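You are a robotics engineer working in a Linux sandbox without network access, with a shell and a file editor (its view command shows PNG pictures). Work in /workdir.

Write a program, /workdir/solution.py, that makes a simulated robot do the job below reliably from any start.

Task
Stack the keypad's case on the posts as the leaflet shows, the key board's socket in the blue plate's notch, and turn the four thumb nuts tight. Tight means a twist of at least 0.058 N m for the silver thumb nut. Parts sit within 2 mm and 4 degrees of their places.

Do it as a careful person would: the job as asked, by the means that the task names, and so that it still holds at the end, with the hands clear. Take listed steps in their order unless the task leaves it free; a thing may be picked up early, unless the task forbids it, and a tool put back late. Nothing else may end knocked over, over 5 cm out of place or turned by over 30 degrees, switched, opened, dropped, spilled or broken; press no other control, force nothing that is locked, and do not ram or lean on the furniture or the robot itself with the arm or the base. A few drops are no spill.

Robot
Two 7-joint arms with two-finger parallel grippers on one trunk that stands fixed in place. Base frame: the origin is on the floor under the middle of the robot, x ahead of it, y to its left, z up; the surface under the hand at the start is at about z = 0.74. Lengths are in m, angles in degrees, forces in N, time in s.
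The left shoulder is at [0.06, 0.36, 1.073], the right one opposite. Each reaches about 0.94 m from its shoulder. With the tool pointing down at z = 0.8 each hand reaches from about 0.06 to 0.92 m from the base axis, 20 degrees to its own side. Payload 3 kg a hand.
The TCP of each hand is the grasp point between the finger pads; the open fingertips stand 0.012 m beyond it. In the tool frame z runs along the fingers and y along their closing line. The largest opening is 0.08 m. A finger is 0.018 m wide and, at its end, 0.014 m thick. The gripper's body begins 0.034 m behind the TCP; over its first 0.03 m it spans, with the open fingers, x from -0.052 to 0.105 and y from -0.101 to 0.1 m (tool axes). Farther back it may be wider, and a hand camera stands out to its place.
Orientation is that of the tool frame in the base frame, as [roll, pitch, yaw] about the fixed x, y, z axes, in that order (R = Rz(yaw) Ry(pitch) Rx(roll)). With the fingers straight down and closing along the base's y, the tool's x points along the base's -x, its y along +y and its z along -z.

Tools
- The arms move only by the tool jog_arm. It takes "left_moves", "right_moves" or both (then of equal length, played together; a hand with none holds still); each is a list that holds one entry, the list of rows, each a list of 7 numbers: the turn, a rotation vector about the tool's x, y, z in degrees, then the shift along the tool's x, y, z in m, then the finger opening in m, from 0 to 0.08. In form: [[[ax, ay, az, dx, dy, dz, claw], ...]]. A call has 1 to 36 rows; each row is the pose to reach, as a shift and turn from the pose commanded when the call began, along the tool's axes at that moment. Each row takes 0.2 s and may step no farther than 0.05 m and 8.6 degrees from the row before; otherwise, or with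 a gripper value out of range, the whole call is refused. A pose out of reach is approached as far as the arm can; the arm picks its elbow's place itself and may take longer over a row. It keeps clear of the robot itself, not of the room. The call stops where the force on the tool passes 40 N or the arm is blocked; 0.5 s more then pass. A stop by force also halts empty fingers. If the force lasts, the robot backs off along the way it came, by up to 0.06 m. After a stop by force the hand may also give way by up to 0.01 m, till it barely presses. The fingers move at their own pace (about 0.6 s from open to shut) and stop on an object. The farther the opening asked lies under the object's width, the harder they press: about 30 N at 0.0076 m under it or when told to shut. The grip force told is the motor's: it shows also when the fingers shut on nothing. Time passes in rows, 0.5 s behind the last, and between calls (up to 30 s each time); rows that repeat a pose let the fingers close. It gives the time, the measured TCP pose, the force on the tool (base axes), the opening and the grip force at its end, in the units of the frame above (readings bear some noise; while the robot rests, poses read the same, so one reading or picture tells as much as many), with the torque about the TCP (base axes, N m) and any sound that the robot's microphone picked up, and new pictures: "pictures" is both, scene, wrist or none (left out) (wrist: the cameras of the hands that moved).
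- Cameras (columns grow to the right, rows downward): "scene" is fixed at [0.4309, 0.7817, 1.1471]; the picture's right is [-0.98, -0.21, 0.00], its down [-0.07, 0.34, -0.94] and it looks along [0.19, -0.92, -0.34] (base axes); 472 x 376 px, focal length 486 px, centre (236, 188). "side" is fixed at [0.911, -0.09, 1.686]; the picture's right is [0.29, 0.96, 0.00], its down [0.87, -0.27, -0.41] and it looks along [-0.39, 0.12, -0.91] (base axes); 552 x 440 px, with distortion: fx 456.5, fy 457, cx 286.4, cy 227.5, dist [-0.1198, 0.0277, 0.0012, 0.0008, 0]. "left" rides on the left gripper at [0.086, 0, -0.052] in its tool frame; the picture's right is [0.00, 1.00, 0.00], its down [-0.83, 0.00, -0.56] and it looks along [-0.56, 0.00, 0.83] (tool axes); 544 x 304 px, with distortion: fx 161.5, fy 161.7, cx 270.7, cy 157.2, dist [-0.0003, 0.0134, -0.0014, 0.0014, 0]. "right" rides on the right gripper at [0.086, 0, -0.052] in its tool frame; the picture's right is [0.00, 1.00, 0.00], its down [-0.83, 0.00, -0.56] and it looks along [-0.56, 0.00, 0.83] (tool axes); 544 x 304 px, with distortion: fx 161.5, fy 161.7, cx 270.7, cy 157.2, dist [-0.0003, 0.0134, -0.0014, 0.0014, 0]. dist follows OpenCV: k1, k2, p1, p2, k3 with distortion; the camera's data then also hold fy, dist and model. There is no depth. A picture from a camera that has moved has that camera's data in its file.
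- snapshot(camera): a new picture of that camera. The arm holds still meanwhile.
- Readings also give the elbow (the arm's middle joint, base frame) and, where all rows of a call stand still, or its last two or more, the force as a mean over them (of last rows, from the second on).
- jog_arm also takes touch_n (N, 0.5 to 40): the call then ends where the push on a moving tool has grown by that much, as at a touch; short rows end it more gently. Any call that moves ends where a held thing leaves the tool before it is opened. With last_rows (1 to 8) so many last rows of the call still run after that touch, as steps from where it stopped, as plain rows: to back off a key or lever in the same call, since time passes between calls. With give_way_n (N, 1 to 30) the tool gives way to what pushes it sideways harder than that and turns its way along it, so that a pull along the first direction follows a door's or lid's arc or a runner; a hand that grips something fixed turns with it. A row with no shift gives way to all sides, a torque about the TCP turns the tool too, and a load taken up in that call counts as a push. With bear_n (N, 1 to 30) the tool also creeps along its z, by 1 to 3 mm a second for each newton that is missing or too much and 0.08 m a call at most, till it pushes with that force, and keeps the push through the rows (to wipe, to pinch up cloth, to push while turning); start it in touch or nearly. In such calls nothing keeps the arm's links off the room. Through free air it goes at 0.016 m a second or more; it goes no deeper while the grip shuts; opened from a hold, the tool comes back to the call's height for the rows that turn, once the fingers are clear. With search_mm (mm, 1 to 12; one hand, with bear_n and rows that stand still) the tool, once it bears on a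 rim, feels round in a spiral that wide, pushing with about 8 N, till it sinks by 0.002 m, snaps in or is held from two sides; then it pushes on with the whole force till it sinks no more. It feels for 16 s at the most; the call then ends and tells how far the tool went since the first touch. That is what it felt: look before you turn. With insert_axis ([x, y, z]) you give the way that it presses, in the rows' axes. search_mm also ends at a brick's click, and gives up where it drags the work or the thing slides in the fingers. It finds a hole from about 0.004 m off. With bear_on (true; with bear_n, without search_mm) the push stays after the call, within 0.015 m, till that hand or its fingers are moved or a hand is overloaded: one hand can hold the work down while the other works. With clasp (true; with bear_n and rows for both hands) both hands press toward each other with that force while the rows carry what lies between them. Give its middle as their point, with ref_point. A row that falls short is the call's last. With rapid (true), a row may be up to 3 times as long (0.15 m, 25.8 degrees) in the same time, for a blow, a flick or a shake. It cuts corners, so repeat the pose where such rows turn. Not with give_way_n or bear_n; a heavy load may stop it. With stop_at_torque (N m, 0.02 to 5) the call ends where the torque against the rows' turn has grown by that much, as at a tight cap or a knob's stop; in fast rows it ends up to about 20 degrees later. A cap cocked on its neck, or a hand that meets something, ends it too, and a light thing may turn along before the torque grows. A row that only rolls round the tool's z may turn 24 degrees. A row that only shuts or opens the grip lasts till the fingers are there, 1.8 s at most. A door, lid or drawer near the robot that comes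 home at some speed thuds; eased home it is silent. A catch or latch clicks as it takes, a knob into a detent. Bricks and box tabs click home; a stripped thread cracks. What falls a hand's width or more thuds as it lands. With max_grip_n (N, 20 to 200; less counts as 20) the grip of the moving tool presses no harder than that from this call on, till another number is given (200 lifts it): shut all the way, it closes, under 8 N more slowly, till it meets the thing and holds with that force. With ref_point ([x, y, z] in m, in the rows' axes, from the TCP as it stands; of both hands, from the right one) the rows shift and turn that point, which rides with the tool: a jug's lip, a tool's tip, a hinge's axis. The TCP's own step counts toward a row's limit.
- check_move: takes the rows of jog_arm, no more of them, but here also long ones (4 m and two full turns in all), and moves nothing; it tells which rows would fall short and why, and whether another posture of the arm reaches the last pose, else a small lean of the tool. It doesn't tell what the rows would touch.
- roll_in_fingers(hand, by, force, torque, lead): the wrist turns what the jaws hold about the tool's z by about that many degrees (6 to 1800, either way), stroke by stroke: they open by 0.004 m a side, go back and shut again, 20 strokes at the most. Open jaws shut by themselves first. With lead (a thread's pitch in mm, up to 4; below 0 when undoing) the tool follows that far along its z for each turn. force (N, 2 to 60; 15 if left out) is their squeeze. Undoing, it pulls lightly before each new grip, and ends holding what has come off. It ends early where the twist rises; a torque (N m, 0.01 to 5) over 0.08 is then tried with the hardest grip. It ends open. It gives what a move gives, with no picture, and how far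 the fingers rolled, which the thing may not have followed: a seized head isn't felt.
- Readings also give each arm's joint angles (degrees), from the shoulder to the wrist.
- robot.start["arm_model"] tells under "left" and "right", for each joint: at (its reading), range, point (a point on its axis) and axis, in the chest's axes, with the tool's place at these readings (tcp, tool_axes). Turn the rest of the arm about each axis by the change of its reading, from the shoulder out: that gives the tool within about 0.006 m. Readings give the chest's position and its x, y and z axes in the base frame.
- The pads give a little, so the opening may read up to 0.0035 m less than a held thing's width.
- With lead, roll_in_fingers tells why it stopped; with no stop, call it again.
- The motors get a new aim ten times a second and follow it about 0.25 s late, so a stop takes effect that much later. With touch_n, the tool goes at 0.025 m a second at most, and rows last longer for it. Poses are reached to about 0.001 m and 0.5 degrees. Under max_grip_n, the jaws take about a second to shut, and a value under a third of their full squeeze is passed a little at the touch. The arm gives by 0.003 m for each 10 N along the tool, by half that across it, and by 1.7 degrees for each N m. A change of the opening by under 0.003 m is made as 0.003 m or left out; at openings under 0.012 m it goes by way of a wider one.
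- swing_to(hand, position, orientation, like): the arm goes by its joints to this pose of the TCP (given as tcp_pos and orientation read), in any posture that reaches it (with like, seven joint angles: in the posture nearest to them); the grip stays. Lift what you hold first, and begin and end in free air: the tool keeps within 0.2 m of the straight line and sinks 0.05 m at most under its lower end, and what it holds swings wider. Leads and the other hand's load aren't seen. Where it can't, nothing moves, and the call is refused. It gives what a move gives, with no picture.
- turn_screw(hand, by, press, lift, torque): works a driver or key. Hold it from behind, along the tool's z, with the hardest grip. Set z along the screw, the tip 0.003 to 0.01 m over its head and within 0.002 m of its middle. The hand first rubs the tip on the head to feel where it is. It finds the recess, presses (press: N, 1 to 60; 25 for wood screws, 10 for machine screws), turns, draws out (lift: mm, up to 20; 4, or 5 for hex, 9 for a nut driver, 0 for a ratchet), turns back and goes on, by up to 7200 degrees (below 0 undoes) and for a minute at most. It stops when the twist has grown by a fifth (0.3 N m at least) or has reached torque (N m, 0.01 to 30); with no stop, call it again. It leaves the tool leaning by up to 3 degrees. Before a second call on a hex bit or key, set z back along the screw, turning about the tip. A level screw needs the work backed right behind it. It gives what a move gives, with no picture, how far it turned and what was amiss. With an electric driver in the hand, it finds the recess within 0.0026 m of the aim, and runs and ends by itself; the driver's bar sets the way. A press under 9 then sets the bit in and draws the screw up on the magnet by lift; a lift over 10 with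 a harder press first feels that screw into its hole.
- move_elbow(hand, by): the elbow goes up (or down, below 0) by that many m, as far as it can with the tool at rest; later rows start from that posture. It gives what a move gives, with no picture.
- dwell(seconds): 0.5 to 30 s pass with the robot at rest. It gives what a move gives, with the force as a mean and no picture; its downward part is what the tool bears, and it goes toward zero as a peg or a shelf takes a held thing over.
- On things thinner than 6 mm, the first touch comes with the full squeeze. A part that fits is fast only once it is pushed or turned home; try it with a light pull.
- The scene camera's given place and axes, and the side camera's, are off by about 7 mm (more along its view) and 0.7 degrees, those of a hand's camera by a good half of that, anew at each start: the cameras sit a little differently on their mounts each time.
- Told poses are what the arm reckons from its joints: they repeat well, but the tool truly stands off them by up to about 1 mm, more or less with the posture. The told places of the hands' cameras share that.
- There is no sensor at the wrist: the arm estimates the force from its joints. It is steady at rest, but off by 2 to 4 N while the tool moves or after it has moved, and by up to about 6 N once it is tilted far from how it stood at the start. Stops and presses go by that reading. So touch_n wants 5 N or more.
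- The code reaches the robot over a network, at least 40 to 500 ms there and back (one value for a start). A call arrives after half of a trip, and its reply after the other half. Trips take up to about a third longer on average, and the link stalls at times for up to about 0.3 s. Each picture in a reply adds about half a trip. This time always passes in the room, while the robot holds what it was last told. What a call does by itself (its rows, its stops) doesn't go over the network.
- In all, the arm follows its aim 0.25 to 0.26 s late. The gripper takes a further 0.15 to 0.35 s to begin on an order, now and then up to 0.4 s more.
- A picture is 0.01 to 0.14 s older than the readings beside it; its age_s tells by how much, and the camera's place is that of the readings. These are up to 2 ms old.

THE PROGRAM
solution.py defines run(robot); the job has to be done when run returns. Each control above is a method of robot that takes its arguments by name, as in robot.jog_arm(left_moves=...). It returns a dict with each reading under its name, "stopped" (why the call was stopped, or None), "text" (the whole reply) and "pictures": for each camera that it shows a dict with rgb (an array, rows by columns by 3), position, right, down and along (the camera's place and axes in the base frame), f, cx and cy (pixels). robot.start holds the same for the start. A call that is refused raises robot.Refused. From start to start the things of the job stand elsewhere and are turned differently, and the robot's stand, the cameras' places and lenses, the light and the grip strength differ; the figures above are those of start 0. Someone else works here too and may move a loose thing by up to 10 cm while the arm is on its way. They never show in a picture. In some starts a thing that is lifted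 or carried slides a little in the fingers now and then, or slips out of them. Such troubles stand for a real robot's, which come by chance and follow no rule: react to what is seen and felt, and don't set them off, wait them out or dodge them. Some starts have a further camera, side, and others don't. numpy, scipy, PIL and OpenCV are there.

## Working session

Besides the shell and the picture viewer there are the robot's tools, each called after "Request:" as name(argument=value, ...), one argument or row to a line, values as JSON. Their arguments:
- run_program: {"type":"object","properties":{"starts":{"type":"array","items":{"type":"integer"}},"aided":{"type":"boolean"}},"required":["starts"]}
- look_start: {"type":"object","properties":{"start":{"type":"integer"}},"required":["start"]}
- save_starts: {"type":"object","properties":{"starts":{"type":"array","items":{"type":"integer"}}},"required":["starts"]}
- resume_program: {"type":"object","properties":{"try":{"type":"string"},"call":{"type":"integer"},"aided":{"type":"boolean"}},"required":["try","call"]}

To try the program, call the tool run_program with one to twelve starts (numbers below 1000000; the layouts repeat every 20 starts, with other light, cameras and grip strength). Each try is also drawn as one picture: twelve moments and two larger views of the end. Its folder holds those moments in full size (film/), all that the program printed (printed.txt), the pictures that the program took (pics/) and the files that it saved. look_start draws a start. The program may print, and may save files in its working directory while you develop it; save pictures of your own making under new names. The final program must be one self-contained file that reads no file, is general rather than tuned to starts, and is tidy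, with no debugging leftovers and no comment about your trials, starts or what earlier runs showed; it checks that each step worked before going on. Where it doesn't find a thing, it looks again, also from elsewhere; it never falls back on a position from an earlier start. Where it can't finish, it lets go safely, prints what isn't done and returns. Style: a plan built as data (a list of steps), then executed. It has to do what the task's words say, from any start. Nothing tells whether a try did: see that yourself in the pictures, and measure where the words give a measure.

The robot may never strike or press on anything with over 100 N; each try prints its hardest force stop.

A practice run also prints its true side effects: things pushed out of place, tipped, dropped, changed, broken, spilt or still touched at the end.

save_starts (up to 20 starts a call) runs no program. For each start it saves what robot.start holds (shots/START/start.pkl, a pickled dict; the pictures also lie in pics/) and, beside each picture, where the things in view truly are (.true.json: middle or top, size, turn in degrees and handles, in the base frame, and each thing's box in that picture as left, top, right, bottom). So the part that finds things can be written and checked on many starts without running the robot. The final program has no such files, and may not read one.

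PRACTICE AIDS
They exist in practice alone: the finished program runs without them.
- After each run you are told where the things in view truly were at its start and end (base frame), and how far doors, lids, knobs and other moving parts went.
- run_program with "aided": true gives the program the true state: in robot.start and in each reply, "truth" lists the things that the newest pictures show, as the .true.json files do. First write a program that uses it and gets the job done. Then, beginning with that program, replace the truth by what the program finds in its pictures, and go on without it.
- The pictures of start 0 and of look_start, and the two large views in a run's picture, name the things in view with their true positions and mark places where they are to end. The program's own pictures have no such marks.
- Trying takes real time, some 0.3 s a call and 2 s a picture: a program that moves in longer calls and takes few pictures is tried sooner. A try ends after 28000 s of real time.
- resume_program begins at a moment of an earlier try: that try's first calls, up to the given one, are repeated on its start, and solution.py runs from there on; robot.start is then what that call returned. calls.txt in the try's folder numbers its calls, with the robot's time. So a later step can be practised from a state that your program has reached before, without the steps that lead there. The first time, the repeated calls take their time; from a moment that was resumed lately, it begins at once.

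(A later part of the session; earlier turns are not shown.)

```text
s in reach': '', 'truth': [{'name': 'purple case plate', 'centre': [0.668, 0.231, 0.758], 'size': [0.112, 0.054, 0.003], 'yaw': -90.0, 'tilt': 0, 'foot_top_z': [0.757, 0.76]}, {'name': 'blue case plate', 'centre': [0.752, -0.231, 0.758], 'size': [0.112, 0.054, 0.003], 'yaw': -90.0, 'tilt': 0, 'foot_top_z': [0.757, 0.76]}, {'name': 'white key board', 'centre': [0.706, 0.118, 0.765], 'size': [0.112, 0.054, 0.026], 'yaw': 6.0, 'tilt': 5, 'foot_top_z': [0.747, 0.783]}, {'name': 'teal case plate', 'centre': [0.584, -0.231, 0.758], 'size': [0.112, 0.054, 0.003], 'yaw': -90.0, 'tilt': 0, 'foot_top_z': [0.757, 0.76]}, {'name': 'green case plate', 'centre': [0.752, 0.231, 0.758], 'size': [0.112, 0.054, 0.003], 'yaw': -90.0, 'tilt': 0, 'foot_top_z': [0.757, 0.76]}, {'name': 'yellow case plate', 'centre': [0.752, -0.089, 0.758], 'size': [0.112, 0.054, 0.003], 'yaw': -90.0, 'tilt': 0, 'foot_top_z': [0.757, 0.76]}, {'name': 'orange case plate', 'centre': [0.584, 0.231, 0.758], 'size': [0.112, 0.054, 0.003], 'yaw': -90.0, 'tilt': 0, 'foot_top_z': [0.757, 0.76]}, {'name': 'red case plate', 'centre': [0.668, -0.231, 0.758], 'size': [0.112, 0.054, 0.003], 'yaw': -90.0, 'tilt': 0, 'foot_top_z': [0.757, 0.76]}, {'name': 'grey foam pad', 'centre': [0.584, 0.104, 0.758], 'size': [0.073, 0.027, 0.003], 'yaw': -90.0, 'tilt': 0, 'foot_top_z': [0.757, 0.76]}, {'name': 'silver thumb nut', 'centre': [0.584, 0.007, 0.756], 'size': [0.016, 0.016, 0.013], 'yaw': 139.0, 'tilt': 0, 'foot_top_z': [0.75, 0.763]}, {'name': 'silver thumb nut', 'centre': [0.584, -0.028, 0.756], 'size': [0.016, 0.016, 0.013], 'yaw': -90.0, 'tilt': 0, 'foot_top_z': [0.75, 0.763]}, {'name': 'silver thumb nut', 'centre': [0.63, -0.121, 0.756], 'size': [0.016,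 0.016, 0.013], 'yaw': -13.0, 'tilt': 0, 'foot_top_z': [0.75, 0.763]}, {'name': 'silver thumb nut', 'centre': [0.672, -0.116, 0.756], 'size': [0.016, 0.016, 0.013], 'yaw': 11.0, 'tilt': 0, 'foot_top_z': [0.75, 0.763]}, {'name': 'brass bottom plate', 'centre': [0.668, 0.0, 0.767], 'size': [0.112, 0.054, 0.035], 'yaw': -90.0, 'tilt': 0, 'foot_top_z': [0.75, 0.785]}, {'name': 'black kit board', 'centre': [0.668, 0.0, 0.749], 'size': [0.58, 0.23, 0.018], 'yaw': -90.0, 'tilt': 0, 'foot_top_z': [0.74, 0.758]}, {'name': 'leaflet', 'centre': [0.937, 0.054, 0.873], 'size': [0.42, 0.193, 0.265], 'yaw': -86.0, 'tilt': 0, 'foot_top_z': [0.74, 1.005]}], 'pictures': {}}
right stack [ 3.000e-04 -2.000e-02  8.305e-01] [6.2, 47.5, 27.8, 90.1, -27.0, 49.2, -46.0]
touch 0.7562

start 29: the program ran to its end; ended at 119 s after 73 calls; force stops 0; side effects: none; picture: runs/010_start29/film.png
truly, at the start (base frame, m): purple case plate middle [0.568, 0.231, 0.758], turned -90.0 degrees; blue case plate middle [0.652, -0.231, 0.758], turned -90.0 degrees; white key board middle [0.652, 0.089, 0.768], turned -90.0 degrees; teal case plate middle [0.484, -0.231, 0.758], turned -90.0 degrees; green case plate middle [0.652, 0.231, 0.758], turned -90.0 degrees; yellow case plate middle [0.652, -0.089, 0.758], turned -90.0 degrees; orange case plate middle [0.484, 0.231, 0.758], turned -90.0 degrees; red case plate middle [0.568, -0.231, 0.758], turned -90.0 degrees; grey foam pad middle [0.484, 0.104, 0.758], turned -90.0 degrees; silver thumb nut middle [0.524, 0.095, 0.756], turned 62.0 degrees; silver thumb nut middle [0.535, 0.153, 0.756], turned 1.0 degrees; silver thumb nut middle [0.424, 0.012, 0.746], turned 136.0 degrees; silver thumb nut middle [0.458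, -0.102, 0.756], turned 89.0 degrees; brass bottom plate middle [0.568, 0.0, 0.767], turned -90.0 degrees; black kit board middle [0.568, 0.0, 0.749], turned -90.0 degrees; leaflet middle [0.823, 0.075, 0.873], turned -84.0 degrees
truly, at the end (base frame, m): purple case plate middle [0.568, 0.231, 0.758], turned -90.0 degrees; blue case plate middle [0.652, -0.231, 0.758], turned -90.0 degrees; white key board middle [0.652, 0.089, 0.768], turned -90.0 degrees; teal case plate middle [0.484, -0.231, 0.758], turned -90.0 degrees; green case plate middle [0.652, 0.231, 0.758], turned -90.0 degrees; yellow case plate middle [0.652, -0.089, 0.758], turned -90.0 degrees; orange case plate middle [0.484, 0.231, 0.758], turned -90.0 degrees; red case plate middle [0.568, -0.231, 0.758], turned -90.0 degrees; grey foam pad middle [0.484, 0.104, 0.758], turned -90.0 degrees; silver thumb nut middle [0.524, 0.095, 0.756], turned 62.0 degrees; silver thumb nut middle [0.535, 0.153, 0.756], turned 1.0 degrees; silver thumb nut middle [0.424, 0.012, 0.746], turned 136.0 degrees; silver thumb nut middle [0.458, -0.102, 0.756], turned 89.0 degrees; green plug middle [0.534, 0.585, 0.745], turned -90.0 degrees; green cable middle [0.438, 0.635, 0.743]; green plug middle [0.534, 0.685, 0.745], turned -90.0 degrees
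 in reach': '', 'truth': [{'name': 'purple case plate', 'centre': [0.568, 0.231, 0.758], 'size': [0.112, 0.054, 0.003], 'yaw': -90.0, 'tilt': 0, 'foot_top_z': [0.757, 0.76]}, {'name': 'blue case plate', 'centre': [0.652, -0.231, 0.758], 'size': [0.112, 0.054, 0.003], 'yaw': -90.0, 'tilt': 0, 'foot_top_z': [0.757, 0.76]}, {'name': 'white key board', 'centre': [0.652, 0.089, 0.768], 'size': [0.112, 0.054, 0.026], 'yaw': -90.0, 'tilt': 0, 'foot_top_z': [0.754, 0.781]}, {'name': 'teal case plate', 'centre': [0.484, -0.231, 0.758], 'size': [0.112, 0.054, 0.003], 'yaw': -90.0, 'tilt': 0, 'foot_top_z': [0.757, 0.76]}, {'name': 'green case plate', 'centre': [0.652, 0.231, 0.758], 'size': [0.112, 0.054, 0.003], 'yaw': -90.0, 'tilt': 0, 'foot_top_z': [0.757, 0.76]}, {'name': 'yellow case plate', 'centre': [0.652, -0.089, 0.758], 'size': [0.112, 0.054, 0.003], 'yaw': -90.0, 'tilt': 0, 'foot_top_z': [0.757, 0.76]}, {'name': 'orange case plate', 'centre': [0.484, 0.231, 0.758], 'size': [0.112, 0.054, 0.003], 'yaw': -90.0, 'tilt': 0, 'foot_top_z': [0.757, 0.76]}, {'name': 'red case plate', 'centre': [0.568, -0.231, 0.758], 'size': [0.112, 0.054, 0.003], 'yaw': -90.0, 'tilt': 0, 'foot_top_z': [0.757, 0.76]}, {'name': 'grey foam pad', 'centre': [0.484, 0.104, 0.758], 'size': [0.073, 0.027, 0.003], 'yaw': -90.0, 'tilt': 0, 'foot_top_z': [0.757, 0.76]}, {'name': 'silver thumb nut', 'centre': [0.524, 0.095, 0.756], 'size': [0.016, 0.016, 0.013], 'yaw': 62.0, 'tilt': 0, 'foot_top_z': [0.75, 0.763]}, {'name': 'silver thumb nut', 'centre': [0.535, 0.153, 0.756], 'size': [0.016, 0.016, 0.013], 'yaw': 1.0, 'tilt': 0, 'foot_top_z': [0.75, 0.763]}, {'name': 'silver thumb nut', 'centre': [0.424, 0.012, 0.746], 'size': [0.016, 0.016, 0.013], 'yaw': 136.0, 'tilt': 180, 'foot_top_z': [0.74, 0.753]},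 {'name': 'silver thumb nut', 'centre': [0.458, -0.102, 0.756], 'size': [0.016, 0.016, 0.013], 'yaw': 89.0, 'tilt': 0, 'foot_top_z': [0.75, 0.763]}, {'name': 'brass bottom plate', 'centre': [0.568, 0.0, 0.767], 'size': [0.112, 0.054, 0.035], 'yaw': -90.0, 'tilt': 0, 'foot_top_z': [0.75, 0.785]}, {'name': 'black kit board', 'centre': [0.568, 0.0, 0.749], 'size': [0.58, 0.23, 0.018], 'yaw': -90.0, 'tilt': 0, 'foot_top_z': [0.74, 0.758]}, {'name': 'leaflet', 'centre': [0.823, 0.075, 0.873], 'size': [0.42, 0.193, 0.265], 'yaw': -84.0, 'tilt': 0, 'foot_top_z': [0.74, 1.005]}], 'pictures': {}}
right stack [-1.000e-04 -1.960e-02  8.305e-01] [-3.8, 39.2, 39.2, 111.6, -36.8, 42.3, -32.7]
touch 0.757

start 30: the program ran to its end; ended at 101 s after 73 calls; force stops 0; side effects: none; picture: runs/010_start30/film.png
truly, at the start (base frame, m): purple case plate middle [0.718, 0.231, 0.758], turned -90.0 degrees; blue case plate middle [0.802, -0.231, 0.758], turned -90.0 degrees; white key board middle [0.843, 0.106, 0.759], turned 96.0 degrees; teal case plate middle [0.634, -0.231, 0.758], turned -90.0 degrees; green case plate middle [0.802, 0.231, 0.758], turned -90.0 degrees; yellow case plate middle [0.802, -0.089, 0.758], turned -90.0 degrees; orange case plate middle [0.634, 0.231, 0.758], turned -90.0 degrees; red case plate middle [0.718, -0.231, 0.758], turned -90.0 degrees; grey foam pad middle [0.634, 0.104, 0.758], turned -90.0 degrees; silver thumb nut middle [0.699, 0.095, 0.756], turned 120.0 degrees; silver thumb nut middle [0.634, -0.028, 0.756], turned -90.0 degrees; silver thumb nut middle [0.577, -0.015, 0.746], turned 122.0 degrees; silver thumb nut middle [0.82, 0.01, 0.756], turned -139.0 degrees; brass bottom plate middle [0.718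, 0.0, 0.767], turned -90.0 degrees; black kit board middle [0.718, 0.0, 0.749], turned -90.0 degrees
truly, at the end (base frame, m): purple case plate middle [0.718, 0.231, 0.758], turned -90.0 degrees; blue case plate middle [0.802, -0.231, 0.758], turned -90.0 degrees; white key board middle [0.843, 0.106, 0.759], turned 96.0 degrees; teal case plate middle [0.634, -0.231, 0.758], turned -90.0 degrees; green case plate middle [0.802, 0.231, 0.758], turned -90.0 degrees; yellow case plate middle [0.802, -0.089, 0.758], turned -90.0 degrees; orange case plate middle [0.634, 0.231, 0.758], turned -90.0 degrees; red case plate middle [0.718, -0.231, 0.758], turned -90.0 degrees; grey foam pad middle [0.634, 0.104, 0.758], turned -90.0 degrees; silver thumb nut middle [0.699, 0.095, 0.756], turned 120.0 degrees; silver thumb nut middle [0.634, -0.028, 0.756], turned -90.0 degrees; silver thumb nut middle [0.577, -0.015, 0.746], turned 122.0 degrees; silver thumb nut middle [0.82, 0.01, 0.756], turned -139.0 degrees; green cable middle [0.588, 0.635, 0.743]
'truth': [{'name': 'purple case plate', 'centre': [0.718, 0.231, 0.758], 'size': [0.112, 0.054, 0.003], 'yaw': -90.0, 'tilt': 0, 'foot_top_z': [0.757, 0.76]}, {'name': 'blue case plate', 'centre': [0.802, -0.231, 0.758], 'size': [0.112, 0.054, 0.003], 'yaw': -90.0, 'tilt': 0, 'foot_top_z': [0.757, 0.76]}, {'name': 'white key board', 'centre': [0.843, 0.106, 0.759], 'size': [0.112, 0.054, 0.026], 'yaw': 96.0, 'tilt': 19, 'foot_top_z': [0.738, 0.781]}, {'name': 'teal case plate', 'centre': [0.634, -0.231, 0.758], 'size': [0.112, 0.054, 0.003], 'yaw': -90.0, 'tilt': 0, 'foot_top_z': [0.757, 0.76]}, {'name': 'green case plate', 'centre': [0.802, 0.231, 0.758], 'size': [0.112, 0.054, 0.003], 'yaw': -90.0, 'tilt': 0, 'foot_top_z':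 [0.757, 0.76]}, {'name': 'yellow case plate', 'centre': [0.802, -0.089, 0.758], 'size': [0.112, 0.054, 0.003], 'yaw': -90.0, 'tilt': 0, 'foot_top_z': [0.757, 0.76]}, {'name': 'orange case plate', 'centre': [0.634, 0.231, 0.758], 'size': [0.112, 0.054, 0.003], 'yaw': -90.0, 'tilt': 0, 'foot_top_z': [0.757, 0.76]}, {'name': 'red case plate', 'centre': [0.718, -0.231, 0.758], 'size': [0.112, 0.054, 0.003], 'yaw': -90.0, 'tilt': 0, 'foot_top_z': [0.757, 0.76]}, {'name': 'grey foam pad', 'centre': [0.634, 0.104, 0.758], 'size': [0.073, 0.027, 0.003], 'yaw': -90.0, 'tilt': 0, 'foot_top_z': [0.757, 0.76]}, {'name': 'silver thumb nut', 'centre': [0.699, 0.095, 0.756], 'size': [0.016, 0.016, 0.013], 'yaw': 120.0, 'tilt': 0, 'foot_top_z': [0.75, 0.763]}, {'name': 'silver thumb nut', 'centre': [0.634, -0.028, 0.756], 'size': [0.016, 0.016, 0.013], 'yaw': -90.0, 'tilt': 0, 'foot_top_z': [0.75, 0.763]}, {'name': 'silver thumb nut', 'centre': [0.577, -0.015, 0.746], 'size': [0.016, 0.016, 0.013], 'yaw': 122.0, 'tilt': 180, 'foot_top_z': [0.74, 0.753]}, {'name': 'silver thumb nut', 'centre': [0.82, 0.01, 0.756], 'size': [0.016, 0.016, 0.013], 'yaw': -139.0, 'tilt': 0, 'foot_top_z': [0.75, 0.763]}, {'name': 'brass bottom plate', 'centre': [0.718, 0.0, 0.767], 'size': [0.112, 0.054, 0.035], 'yaw': -90.0, 'tilt': 0, 'foot_top_z': [0.75, 0.785]}, {'name': 'black kit board', 'centre': [0.718, 0.0, 0.749], 'size': [0.58, 0.23, 0.018], 'yaw': -90.0, 'tilt': 0, 'foot_top_z': [0.74, 0.758]}, {'name': 'leaflet', 'centre': [0.989, 0.014, 0.873], 'size': [0.42, 0.193, 0.265], 'yaw': -90.0, 'tilt': 0, 'foot_top_z': [0.74, 1.005]}], 'pictures': {}}
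right stack [ 2.000e-04 -1.990e-02  8.297e-01] [11.9, 54.0, 21.5, 75.3, -21.0, 54.9, -52.7]
touch 0.7565999999999999

start 32: the program ran to its end; ended at 109 s after 73 calls; force stops 0; side effects: none; picture: runs/010_start32/film.png
truly, at the start (base frame, m): purple case plate middle [0.518, 0.181, 0.758], turned -90.0 degrees; blue case plate middle [0.602, -0.281, 0.758], turned -90.0 degrees; white key board middle [0.643, 0.038, 0.759], turned 90.0 degrees; teal case plate middle [0.434, -0.281, 0.758], turned -90.0 degrees; green case plate middle [0.602, 0.181, 0.758], turned -90.0 degrees; yellow case plate middle [0.602, -0.139, 0.758], turned -90.0 degrees; orange case plate middle [0.434, 0.181, 0.758], turned -90.0 degrees; red case plate middle [0.518, -0.281, 0.758], turned -90.0 degrees; grey foam pad middle [0.434, 0.054, 0.758], turned -90.0 degrees; silver thumb nut middle [0.424, -0.07, 0.756], turned 20.0 degrees; silver thumb nut middle [0.514, 0.081, 0.756], turned -177.0 degrees; silver thumb nut middle [0.542, 0.037, 0.756], turned 87.0 degrees; silver thumb nut middle [0.531, -0.186, 0.756], turned -178.0 degrees; brass bottom plate middle [0.518, -0.05, 0.767], turned -90.0 degrees; black kit board middle [0.518, -0.05, 0.749], turned -90.0 degrees; leaflet middle [0.787, -0.076, 0.873], turned -88.0 degrees
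truly, at the end (base frame, m): purple case plate middle [0.518, 0.181, 0.758], turned -90.0 degrees; blue case plate middle [0.602, -0.281, 0.758], turned -90.0 degrees; white key board middle [0.643, 0.038, 0.759], turned 90.0 degrees; teal case plate middle [0.434, -0.281, 0.758], turned -90.0 degrees; green case plate middle [0.602, 0.181, 0.758], turned -90.0 degrees; yellow case plate middle [0.602, -0.139, 0.758], turned -90.0 degrees; orange case plate middle [0.434, 0.181, 0.758], turned -90.0 degrees; red case plate middle [0.518, -0.281, 0.758], turned -90.0 degrees; grey foam pad middle [0.434, 0.054, 0.758], turned -90.0 degrees; silver thumb nut middle [0.424, -0.07, 0.756], turned 20.0 degrees; silver thumb nut middle [0.514, 0.081, 0.756], turned -177.0 degrees; silver thumb nut middle [0.542, 0.037, 0.756], turned 87.0 degrees; silver thumb nut middle [0.531, -0.186, 0.756], turned -178.0 degrees; green cable middle [0.388, 0.585, 0.743]; second keyboard half middle [0.598, 0.587, 0.761], turned -90.0 degrees
h': '', 'truth': [{'name': 'purple case plate', 'centre': [0.518, 0.181, 0.758], 'size': [0.112, 0.054, 0.003], 'yaw': -90.0, 'tilt': 0, 'foot_top_z': [0.757, 0.76]}, {'name': 'blue case plate', 'centre': [0.602, -0.281, 0.758], 'size': [0.112, 0.054, 0.003], 'yaw': -90.0, 'tilt': 0, 'foot_top_z': [0.757, 0.76]}, {'name': 'white key board', 'centre': [0.643, 0.038, 0.759], 'size': [0.112, 0.054, 0.026], 'yaw': 90.0, 'tilt': 19, 'foot_top_z': [0.738, 0.78]}, {'name': 'teal case plate', 'centre': [0.434, -0.281, 0.758], 'size': [0.112, 0.054, 0.003], 'yaw': -90.0, 'tilt': 0, 'foot_top_z': [0.757, 0.76]}, {'name': 'green case plate', 'centre': [0.602, 0.181, 0.758], 'size': [0.112, 0.054, 0.003], 'yaw': -90.0, 'tilt': 0, 'foot_top_z': [0.757, 0.76]},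 {'name': 'yellow case plate', 'centre': [0.602, -0.139, 0.758], 'size': [0.112, 0.054, 0.003], 'yaw': -90.0, 'tilt': 0, 'foot_top_z': [0.757, 0.76]}, {'name': 'orange case plate', 'centre': [0.434, 0.181, 0.758], 'size': [0.112, 0.054, 0.003], 'yaw': -90.0, 'tilt': 0, 'foot_top_z': [0.757, 0.76]}, {'name': 'red case plate', 'centre': [0.518, -0.281, 0.758], 'size': [0.112, 0.054, 0.003], 'yaw': -90.0, 'tilt': 0, 'foot_top_z': [0.757, 0.76]}, {'name': 'grey foam pad', 'centre': [0.434, 0.054, 0.758], 'size': [0.073, 0.027, 0.003], 'yaw': -90.0, 'tilt': 0, 'foot_top_z': [0.757, 0.76]}, {'name': 'silver thumb nut', 'centre': [0.424, -0.07, 0.756], 'size': [0.016, 0.016, 0.013], 'yaw': 20.0, 'tilt': 0, 'foot_top_z': [0.75, 0.763]}, {'name': 'silver thumb nut', 'centre': [0.514, 0.081, 0.756], 'size': [0.016, 0.016, 0.013], 'yaw': -177.0, 'tilt': 0, 'foot_top_z': [0.75, 0.763]}, {'name': 'silver thumb nut', 'centre': [0.542, 0.037, 0.756], 'size': [0.016, 0.016, 0.013], 'yaw': 87.0, 'tilt': 0, 'foot_top_z': [0.75, 0.763]}, {'name': 'silver thumb nut', 'centre': [0.531, -0.186, 0.756], 'size': [0.016, 0.016, 0.013], 'yaw': -178.0, 'tilt': 0, 'foot_top_z': [0.75, 0.763]}, {'name': 'brass bottom plate', 'centre': [0.518, -0.05, 0.767], 'size': [0.112, 0.054, 0.035], 'yaw': -90.0, 'tilt': 0, 'foot_top_z': [0.75, 0.785]}, {'name': 'black kit board', 'centre': [0.518, -0.05, 0.749], 'size': [0.58, 0.23, 0.018], 'yaw': -90.0, 'tilt': 0, 'foot_top_z': [0.74, 0.758]}, {'name': 'leaflet', 'centre': [0.787, -0.076, 0.873], 'size': [0.42, 0.193, 0.265], 'yaw': -88.0, 'tilt': 0, 'foot_top_z': [0.74, 1.005]}], 'pictures': {}}
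right stack [-3.000e-04 -1.970e-02  8.301e-01] [-17.7, 34.2, 48.2, 126.1, -42.9, 37.7, -28.9]
touch 0.7568

start 34: the program ran to its end; ended at 101 s after 73 calls; force stops 0; side effects: none; picture: runs/010_start34/film.png
truly, at the start (base frame, m): purple case plate middle [0.518, 0.181, 0.758], turned -90.0 degrees; blue case plate middle [0.602, -0.281, 0.758], turned -90.0 degrees; white key board middle [0.611, 0.009, 0.767], turned 66.0 degrees; teal case plate middle [0.434, -0.281, 0.758], turned -90.0 degrees; green case plate middle [0.602, 0.181, 0.758], turned -90.0 degrees; yellow case plate middle [0.602, -0.139, 0.758], turned -90.0 degrees; orange case plate middle [0.434, 0.181, 0.758], turned -90.0 degrees; red case plate middle [0.518, -0.281, 0.758], turned -90.0 degrees; grey foam pad middle [0.434, 0.054, 0.758], turned -90.0 degrees; silver thumb nut middle [0.49, 0.059, 0.756], turned 59.0 degrees; silver thumb nut middle [0.434, -0.078, 0.756], turned -90.0 degrees; silver thumb nut middle [0.505, -0.186, 0.756], turned 152.0 degrees; silver thumb nut middle [0.52, -0.138, 0.756], turned -1.0 degrees; brass bottom plate middle [0.518, -0.05, 0.767], turned -90.0 degrees; black kit board middle [0.518, -0.05, 0.749], turned -90.0 degrees; leaflet middle [0.784, -0.025, 0.873], turned -91.0 degrees
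truly, at the end (base frame, m): purple case plate middle [0.518, 0.181, 0.758], turned -90.0 degrees; blue case plate middle [0.602, -0.281, 0.758], turned -90.0 degrees; white key board middle [0.611, 0.009, 0.767], turned 66.0 degrees; teal case plate middle [0.434, -0.281, 0.758], turned -90.0 degrees; green case plate middle [0.602, 0.181, 0.758], turned -90.0 degrees; yellow case plate middle [0.602, -0.139, 0.758], turned -90.0 degrees; orange case plate middle [0.434, 0.181, 0.758], turned -90.0 degrees; red case plate middle [0.518, -0.281, 0.758], turned -90.0 degrees; grey foam pad middle [0.434, 0.054, 0.758], turned -90.0 degrees; silver thumb nut middle [0.49, 0.059, 0.756], turned 59.0 degrees; silver thumb nut middle [0.434, -0.078, 0.756], turned -90.0 degrees; silver thumb nut middle [0.505, -0.186, 0.756], turned 152.0 degrees; silver thumb nut middle [0.52, -0.138, 0.756], turned -1.0 degrees; green plug middle [0.484, 0.535, 0.745], turned -90.0 degrees; green cable middle [0.388, 0.585, 0.743]; green plug middle [0.484, 0.635, 0.745], turned -90.0 degrees
ach': '', 'truth': [{'name': 'purple case plate', 'centre': [0.518, 0.181, 0.758], 'size': [0.112, 0.054, 0.003], 'yaw': -90.0, 'tilt': 0, 'foot_top_z': [0.757, 0.76]}, {'name': 'blue case plate', 'centre': [0.602, -0.281, 0.758], 'size': [0.112, 0.054, 0.003], 'yaw': -90.0, 'tilt': 0, 'foot_top_z': [0.757, 0.76]}, {'name': 'white key board', 'centre': [0.611, 0.009, 0.767], 'size': [0.112, 0.054, 0.026], 'yaw': 66.0, 'tilt': 6, 'foot_top_z': [0.747, 0.786]}, {'name': 'teal case plate', 'centre': [0.434, -0.281, 0.758], 'size': [0.112, 0.054, 0.003], 'yaw': -90.0, 'tilt': 0, 'foot_top_z': [0.757, 0.76]}, {'name': 'green case plate', 'centre': [0.602, 0.181, 0.758], 'size': [0.112, 0.054, 0.003],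 'yaw': -90.0, 'tilt': 0, 'foot_top_z': [0.757, 0.76]}, {'name': 'yellow case plate', 'centre': [0.602, -0.139, 0.758], 'size': [0.112, 0.054, 0.003], 'yaw': -90.0, 'tilt': 0, 'foot_top_z': [0.757, 0.76]}, {'name': 'orange case plate', 'centre': [0.434, 0.181, 0.758], 'size': [0.112, 0.054, 0.003], 'yaw': -90.0, 'tilt': 0, 'foot_top_z': [0.757, 0.76]}, {'name': 'red case plate', 'centre': [0.518, -0.281, 0.758], 'size': [0.112, 0.054, 0.003], 'yaw': -90.0, 'tilt': 0, 'foot_top_z': [0.757, 0.76]}, {'name': 'grey foam pad', 'centre': [0.434, 0.054, 0.758], 'size': [0.073, 0.027, 0.003], 'yaw': -90.0, 'tilt': 0, 'foot_top_z': [0.757, 0.76]}, {'name': 'silver thumb nut', 'centre': [0.49, 0.059, 0.756], 'size': [0.016, 0.016, 0.013], 'yaw': 59.0, 'tilt': 0, 'foot_top_z': [0.75, 0.763]}, {'name': 'silver thumb nut', 'centre': [0.434, -0.078, 0.756], 'size': [0.016, 0.016, 0.013], 'yaw': -90.0, 'tilt': 0, 'foot_top_z': [0.75, 0.763]}, {'name': 'silver thumb nut', 'centre': [0.505, -0.186, 0.756], 'size': [0.016, 0.016, 0.013], 'yaw': 152.0, 'tilt': 0, 'foot_top_z': [0.75, 0.763]}, {'name': 'silver thumb nut', 'centre': [0.52, -0.138, 0.756], 'size': [0.016, 0.016, 0.013], 'yaw': -1.0, 'tilt': 0, 'foot_top_z': [0.75, 0.763]}, {'name': 'brass bottom plate', 'centre': [0.518, -0.05, 0.767], 'size': [0.112, 0.054, 0.035], 'yaw': -90.0, 'tilt': 0, 'foot_top_z': [0.75, 0.785]}, {'name': 'black kit board', 'centre': [0.518, -0.05, 0.749], 'size': [0.58, 0.23, 0.018], 'yaw': -90.0, 'tilt': 0, 'foot_top_z': [0.74, 0.758]}, {'name': 'leaflet', 'centre': [0.784, -0.025, 0.873], 'size': [0.42, 0.193, 0.265], 'yaw': -91.0, 'tilt': 0, 'foot_top_z': [0.74, 1.005]}], 'pictures': {}}
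right stack [ 6.000e-04 -1.990e-02  8.296e-01] [-16.6, 33.7, 47.1, 125.9, -42.2, 37.7, -29.2]
touch 0.7567

start 37: the program ran to its end; ended at 109 s after 73 calls; force stops 0; side effects: none; picture: runs/010_start37/film.png
truly, at the start (base frame, m): purple case plate middle [0.668, 0.131, 0.758], turned -90.0 degrees; blue case plate middle [0.752, -0.331, 0.758], turned -90.0 degrees; white key board middle [0.752, -0.011, 0.768], turned -90.0 degrees; teal case plate middle [0.584, -0.331, 0.758], turned -90.0 degrees; green case plate middle [0.752, 0.131, 0.758], turned -90.0 degrees; yellow case plate middle [0.752, -0.189, 0.758], turned -90.0 degrees; orange case plate middle [0.584, 0.131, 0.758], turned -90.0 degrees; red case plate middle [0.668, -0.331, 0.758], turned -90.0 degrees; grey foam pad middle [0.584, 0.004, 0.758], turned -90.0 degrees; silver thumb nut middle [0.661, 0.018, 0.756], turned 29.0 degrees; silver thumb nut middle [0.654, -0.018, 0.756], turned -133.0 degrees; silver thumb nut middle [0.69, -0.226, 0.756], turned -161.0 degrees; silver thumb nut middle [0.524, -0.161, 0.746], turned 68.0 degrees; brass bottom plate middle [0.668, -0.1, 0.767], turned -90.0 degrees; black kit board middle [0.668, -0.1, 0.749], turned -90.0 degrees; leaflet middle [0.929, -0.175, 0.873], turned -87.0 degrees
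truly, at the end (base frame, m): purple case plate middle [0.668, 0.131, 0.758], turned -90.0 degrees; blue case plate middle [0.752, -0.331, 0.758], turned -90.0 degrees; white key board middle [0.752, -0.011, 0.768], turned -90.0 degrees; teal case plate middle [0.584, -0.331, 0.758], turned -90.0 degrees; green case plate middle [0.752, 0.131, 0.758], turned -90.0 degrees; yellow case plate middle [0.752, -0.189, 0.758], turned -90.0 degrees; orange case plate middle [0.584, 0.131, 0.758], turned -90.0 degrees; red case plate middle [0.668, -0.331, 0.758], turned -90.0 degrees; grey foam pad middle [0.584, 0.004, 0.758], turned -90.0 degrees; silver thumb nut middle [0.661, 0.018, 0.756], turned 29.0 degrees; silver thumb nut middle [0.654, -0.018, 0.756], turned -133.0 degrees; silver thumb nut middle [0.69, -0.226, 0.756], turned -161.0 degrees; silver thumb nut middle [0.524, -0.161, 0.746], turned 68.0 degrees; green cable middle [0.538, 0.535, 0.743]; green plug middle [0.634, 0.485, 0.745], turned -90.0 degrees; second keyboard half middle [0.748, 0.537, 0.761], turned -90.0 degrees
in reach': '', 'truth': [{'name': 'purple case plate', 'centre': [0.668, 0.131, 0.758], 'size': [0.112, 0.054, 0.003], 'yaw': -90.0, 'tilt': 0, 'foot_top_z': [0.757, 0.76]}, {'name': 'blue case plate', 'centre': [0.752, -0.331, 0.758], 'size': [0.112, 0.054, 0.003], 'yaw': -90.0, 'tilt': 0, 'foot_top_z': [0.757, 0.76]}, {'name': 'white key board', 'centre': [0.752, -0.011, 0.768], 'size': [0.112, 0.054, 0.026], 'yaw': -90.0, 'tilt': 0, 'foot_top_z': [0.754, 0.781]}, {'name': 'teal case plate', 'centre': [0.584, -0.331, 0.758], 'size': [0.112, 0.054, 0.003], 'yaw': -90.0, 'tilt': 0, 'foot_top_z': [0.757, 0.76]}, {'name': 'green case plate', 'centre': [0.752, 0.131, 0.758], 'size': [0.112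, 0.054, 0.003], 'yaw': -90.0, 'tilt': 0, 'foot_top_z': [0.757, 0.76]}, {'name': 'yellow case plate', 'centre': [0.752, -0.189, 0.758], 'size': [0.112, 0.054, 0.003], 'yaw': -90.0, 'tilt': 0, 'foot_top_z': [0.757, 0.76]}, {'name': 'orange case plate', 'centre': [0.584, 0.131, 0.758], 'size': [0.112, 0.054, 0.003], 'yaw': -90.0, 'tilt': 0, 'foot_top_z': [0.757, 0.76]}, {'name': 'red case plate', 'centre': [0.668, -0.331, 0.758], 'size': [0.112, 0.054, 0.003], 'yaw': -90.0, 'tilt': 0, 'foot_top_z': [0.757, 0.76]}, {'name': 'grey foam pad', 'centre': [0.584, 0.004, 0.758], 'size': [0.073, 0.027, 0.003], 'yaw': -90.0, 'tilt': 0, 'foot_top_z': [0.757, 0.76]}, {'name': 'silver thumb nut', 'centre': [0.661, 0.018, 0.756], 'size': [0.016, 0.016, 0.013], 'yaw': 29.0, 'tilt': 0, 'foot_top_z': [0.75, 0.763]}, {'name': 'silver thumb nut', 'centre': [0.654, -0.018, 0.756], 'size': [0.016, 0.016, 0.013], 'yaw': -133.0, 'tilt': 0, 'foot_top_z': [0.75, 0.763]}, {'name': 'silver thumb nut', 'centre': [0.69, -0.226, 0.756], 'size': [0.016, 0.016, 0.013], 'yaw': -161.0, 'tilt': 0, 'foot_top_z': [0.75, 0.763]}, {'name': 'silver thumb nut', 'centre': [0.524, -0.161, 0.746], 'size': [0.016, 0.016, 0.013], 'yaw': 68.0, 'tilt': 180, 'foot_top_z': [0.74, 0.753]}, {'name': 'brass bottom plate', 'centre': [0.668, -0.1, 0.767], 'size': [0.112, 0.054, 0.035], 'yaw': -90.0, 'tilt': 0, 'foot_top_z': [0.75, 0.785]}, {'name': 'black kit board', 'centre': [0.668, -0.1, 0.749], 'size': [0.58, 0.23, 0.018], 'yaw': -90.0, 'tilt': 0, 'foot_top_z': [0.74, 0.758]}, {'name': 'leaflet', 'centre': [0.929, -0.175, 0.873], 'size': [0.42, 0.193, 0.265], 'yaw': -87.0, 'tilt': 0, 'foot_top_z': [0.74, 1.005]}], 'pictures': {}}
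right stack [ 0.     -0.0197  0.8306] [-4.2, 41.0, 28.3, 102.0, -26.5, 43.7, -52.3]
touch 0.7574

start 38: the program ran to its end; ended at 106 s after 73 calls; force stops 0; side effects: none; picture: runs/010_start38/film.png
truly, at the start (base frame, m): purple case plate middle [0.668, 0.231, 0.758], turned -90.0 degrees; blue case plate middle [0.752, -0.231, 0.758], turned -90.0 degrees; white key board middle [0.71, 0.109, 0.765], turned 166.0 degrees; teal case plate middle [0.584, -0.231, 0.758], turned -90.0 degrees; green case plate middle [0.752, 0.231, 0.758], turned -90.0 degrees; yellow case plate middle [0.752, -0.089, 0.758], turned -90.0 degrees; orange case plate middle [0.584, 0.231, 0.758], turned -90.0 degrees; red case plate middle [0.668, -0.231, 0.758], turned -90.0 degrees; grey foam pad middle [0.584, 0.104, 0.758], turned -90.0 degrees; silver thumb nut middle [0.615, -0.002, 0.756], turned 163.0 degrees; silver thumb nut middle [0.569, -0.011, 0.756], turned 34.0 degrees; silver thumb nut middle [0.682, -0.096, 0.756], turned -119.0 degrees; silver thumb nut middle [0.543, -0.09, 0.746], turned 179.0 degrees; brass bottom plate middle [0.668, 0.0, 0.767], turned -90.0 degrees; black kit board middle [0.668, 0.0, 0.749], turned -90.0 degrees
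truly, at the end (base frame, m): purple case plate middle [0.668, 0.231, 0.758], turned -90.0 degrees; blue case plate middle [0.752, -0.231, 0.758], turned -90.0 degrees; white key board middle [0.71, 0.109, 0.765], turned 166.0 degrees; teal case plate middle [0.584, -0.231, 0.758], turned -90.0 degrees; green case plate middle [0.752, 0.231, 0.758], turned -90.0 degrees; yellow case plate middle [0.752, -0.089, 0.758], turned -90.0 degrees; orange case plate middle [0.584, 0.231, 0.758], turned -90.0 degrees; red case plate middle [0.668, -0.231, 0.758], turned -90.0 degrees; grey foam pad middle [0.584, 0.104, 0.758], turned -90.0 degrees; silver thumb nut middle [0.615, -0.002, 0.756], turned 163.0 degrees; silver thumb nut middle [0.569, -0.011, 0.756], turned 34.0 degrees; silver thumb nut middle [0.682, -0.096, 0.756], turned -119.0 degrees; silver thumb nut middle [0.543, -0.09, 0.746], turned 179.0 degrees; green cable middle [0.538, 0.635, 0.743]; green plug middle [0.634, 0.585, 0.745], turned -90.0 degrees; green plug middle [0.634, 0.685, 0.745], turned -90.0 degrees
, 'truth': [{'name': 'purple case plate', 'centre': [0.668, 0.231, 0.758], 'size': [0.112, 0.054, 0.003], 'yaw': -90.0, 'tilt': 0, 'foot_top_z': [0.757, 0.76]}, {'name': 'blue case plate', 'centre': [0.752, -0.231, 0.758], 'size': [0.112, 0.054, 0.003], 'yaw': -90.0, 'tilt': 0, 'foot_top_z': [0.757, 0.76]}, {'name': 'white key board', 'centre': [0.71, 0.109, 0.765], 'size': [0.112, 0.054, 0.026], 'yaw': 166.0, 'tilt': 4, 'foot_top_z': [0.747, 0.782]}, {'name': 'teal case plate', 'centre': [0.584, -0.231, 0.758], 'size': [0.112, 0.054, 0.003], 'yaw': -90.0, 'tilt': 0, 'foot_top_z': [0.757, 0.76]}, {'name': 'green case plate', 'centre': [0.752, 0.231, 0.758], 'size': [0.112, 0.054, 0.003], 'yaw':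 -90.0, 'tilt': 0, 'foot_top_z': [0.757, 0.76]}, {'name': 'yellow case plate', 'centre': [0.752, -0.089, 0.758], 'size': [0.112, 0.054, 0.003], 'yaw': -90.0, 'tilt': 0, 'foot_top_z': [0.757, 0.76]}, {'name': 'orange case plate', 'centre': [0.584, 0.231, 0.758], 'size': [0.112, 0.054, 0.003], 'yaw': -90.0, 'tilt': 0, 'foot_top_z': [0.757, 0.76]}, {'name': 'red case plate', 'centre': [0.668, -0.231, 0.758], 'size': [0.112, 0.054, 0.003], 'yaw': -90.0, 'tilt': 0, 'foot_top_z': [0.757, 0.76]}, {'name': 'grey foam pad', 'centre': [0.584, 0.104, 0.758], 'size': [0.073, 0.027, 0.003], 'yaw': -90.0, 'tilt': 0, 'foot_top_z': [0.757, 0.76]}, {'name': 'silver thumb nut', 'centre': [0.615, -0.002, 0.756], 'size': [0.016, 0.016, 0.013], 'yaw': 163.0, 'tilt': 0, 'foot_top_z': [0.75, 0.763]}, {'name': 'silver thumb nut', 'centre': [0.569, -0.011, 0.756], 'size': [0.016, 0.016, 0.013], 'yaw': 34.0, 'tilt': 0, 'foot_top_z': [0.75, 0.763]}, {'name': 'silver thumb nut', 'centre': [0.682, -0.096, 0.756], 'size': [0.016, 0.016, 0.013], 'yaw': -119.0, 'tilt': 0, 'foot_top_z': [0.75, 0.763]}, {'name': 'silver thumb nut', 'centre': [0.543, -0.09, 0.746], 'size': [0.016, 0.016, 0.013], 'yaw': 179.0, 'tilt': 0, 'foot_top_z': [0.74, 0.753]}, {'name': 'brass bottom plate', 'centre': [0.668, 0.0, 0.767], 'size': [0.112, 0.054, 0.035], 'yaw': -90.0, 'tilt': 0, 'foot_top_z': [0.75, 0.785]}, {'name': 'black kit board', 'centre': [0.668, 0.0, 0.749], 'size': [0.58, 0.23, 0.018], 'yaw': -90.0, 'tilt': 0, 'foot_top_z': [0.74, 0.758]}, {'name': 'leaflet', 'centre': [0.935, 0.112, 0.873], 'size': [0.42, 0.193, 0.265], 'yaw': -91.0, 'tilt': 0, 'foot_top_z': [0.74, 1.005]}], 'pictures': {}}
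right stack [ 3.000e-04 -2.020e-02  8.303e-01] [5.3, 47.8, 29.0, 90.1, -28.5, 49.4, -45.0]
touch 0.7565999999999999

start 39: the program ran to its end; ended at 113 s after 73 calls; force stops 0; side effects: none; picture: runs/010_start39/film.png
truly, at the start (base frame, m): purple case plate middle [0.618, 0.231, 0.758], turned -90.0 degrees; blue case plate middle [0.702, -0.231, 0.758], turned -90.0 degrees; white key board middle [0.702, 0.089, 0.768], turned -90.0 degrees; teal case plate middle [0.534, -0.231, 0.758], turned -90.0 degrees; green case plate middle [0.702, 0.231, 0.758], turned -90.0 degrees; yellow case plate middle [0.702, -0.089, 0.758], turned -90.0 degrees; orange case plate middle [0.534, 0.231, 0.758], turned -90.0 degrees; red case plate middle [0.618, -0.231, 0.758], turned -90.0 degrees; grey foam pad middle [0.534, 0.104, 0.758], turned -90.0 degrees; silver thumb nut middle [0.588, 0.108, 0.756], turned -105.0 degrees; silver thumb nut middle [0.547, 0.026, 0.756], turned -56.0 degrees; silver thumb nut middle [0.504, -0.029, 0.756], turned 86.0 degrees; silver thumb nut middle [0.564, -0.096, 0.756], turned -132.0 degrees; brass bottom plate middle [0.618, 0.0, 0.767], turned -90.0 degrees; black kit board middle [0.618, 0.0, 0.749], turned -90.0 degrees; green plug middle [0.584, 0.585, 0.745], turned -90.0 degrees
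truly, at the end (base frame, m): purple case plate middle [0.618, 0.231, 0.758], turned -90.0 degrees; blue case plate middle [0.702, -0.231, 0.758], turned -90.0 degrees; white key board middle [0.702, 0.089, 0.768], turned -90.0 degrees; teal case plate middle [0.534, -0.231, 0.758], turned -90.0 degrees; green case plate middle [0.702, 0.231, 0.758], turned -90.0 degrees; yellow case plate middle [0.702, -0.089, 0.758], turned -90.0 degrees; orange case plate middle [0.534, 0.231, 0.758], turned -90.0 degrees; red case plate middle [0.618, -0.231, 0.758], turned -90.0 degrees; grey foam pad middle [0.534, 0.104, 0.758], turned -90.0 degrees; silver thumb nut middle [0.588, 0.108, 0.756], turned -105.0 degrees; silver thumb nut middle [0.547, 0.026, 0.756], turned -56.0 degrees; silver thumb nut middle [0.504, -0.029, 0.756], turned 85.0 degrees; silver thumb nut middle [0.564, -0.096, 0.756], turned -132.0 degrees; green cable middle [0.488, 0.635, 0.743]; green plug middle [0.584, 0.585, 0.745], turned -90.0 degrees; green plug middle [0.584, 0.685, 0.745], turned -90.0 degrees
truth': [{'name': 'purple case plate', 'centre': [0.618, 0.231, 0.758], 'size': [0.112, 0.054, 0.003], 'yaw': -90.0, 'tilt': 0, 'foot_top_z': [0.757, 0.76]}, {'name': 'blue case plate', 'centre': [0.702, -0.231, 0.758], 'size': [0.112, 0.054, 0.003], 'yaw': -90.0, 'tilt': 0, 'foot_top_z': [0.757, 0.76]}, {'name': 'white key board', 'centre': [0.702, 0.089, 0.768], 'size': [0.112, 0.054, 0.026], 'yaw': -90.0, 'tilt': 0, 'foot_top_z': [0.754, 0.781]}, {'name': 'teal case plate', 'centre': [0.534, -0.231, 0.758], 'size': [0.112, 0.054, 0.003], 'yaw': -90.0, 'tilt': 0, 'foot_top_z': [0.757, 0.76]}, {'name': 'green case plate', 'centre': [0.702, 0.231, 0.758], 'size': [0.112, 0.054, 0.003], 'yaw':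 -90.0, 'tilt': 0, 'foot_top_z': [0.757, 0.76]}, {'name': 'yellow case plate', 'centre': [0.702, -0.089, 0.758], 'size': [0.112, 0.054, 0.003], 'yaw': -90.0, 'tilt': 0, 'foot_top_z': [0.757, 0.76]}, {'name': 'orange case plate', 'centre': [0.534, 0.231, 0.758], 'size': [0.112, 0.054, 0.003], 'yaw': -90.0, 'tilt': 0, 'foot_top_z': [0.757, 0.76]}, {'name': 'red case plate', 'centre': [0.618, -0.231, 0.758], 'size': [0.112, 0.054, 0.003], 'yaw': -90.0, 'tilt': 0, 'foot_top_z': [0.757, 0.76]}, {'name': 'grey foam pad', 'centre': [0.534, 0.104, 0.758], 'size': [0.073, 0.027, 0.003], 'yaw': -90.0, 'tilt': 0, 'foot_top_z': [0.757, 0.76]}, {'name': 'silver thumb nut', 'centre': [0.588, 0.108, 0.756], 'size': [0.016, 0.016, 0.013], 'yaw': -105.0, 'tilt': 0, 'foot_top_z': [0.75, 0.763]}, {'name': 'silver thumb nut', 'centre': [0.547, 0.026, 0.756], 'size': [0.016, 0.016, 0.013], 'yaw': -56.0, 'tilt': 0, 'foot_top_z': [0.75, 0.763]}, {'name': 'silver thumb nut', 'centre': [0.504, -0.029, 0.756], 'size': [0.016, 0.016, 0.013], 'yaw': 85.0, 'tilt': 0, 'foot_top_z': [0.75, 0.763]}, {'name': 'silver thumb nut', 'centre': [0.564, -0.096, 0.756], 'size': [0.016, 0.016, 0.013], 'yaw': -132.0, 'tilt': 0, 'foot_top_z': [0.75, 0.763]}, {'name': 'brass bottom plate', 'centre': [0.618, 0.0, 0.767], 'size': [0.112, 0.054, 0.035], 'yaw': -90.0, 'tilt': 0, 'foot_top_z': [0.75, 0.785]}, {'name': 'black kit board', 'centre': [0.618, 0.0, 0.749], 'size': [0.58, 0.23, 0.018], 'yaw': -90.0, 'tilt': 0, 'foot_top_z': [0.74, 0.758]}, {'name': 'leaflet', 'centre': [0.878, -0.063, 0.873], 'size': [0.42, 0.193, 0.265], 'yaw': -92.0, 'tilt': 0, 'foot_top_z': [0.74, 1.005]}], 'pictures': {}}
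right stack [-5.000e-04 -1.950e-02  8.298e-01] [3.3, 41.9, 31.0, 101.9, -29.5, 44.6, -40.8]
touch 0.7535999999999999
```

```bash
cd /workdir; ls runs | tail -12 | tr '\n' ' '
```

```text
010_start21 010_start23 010_start24 010_start25 010_start28 010_start29 010_start30 010_start32 010_start34 010_start37 010_start38 010_start39 
```

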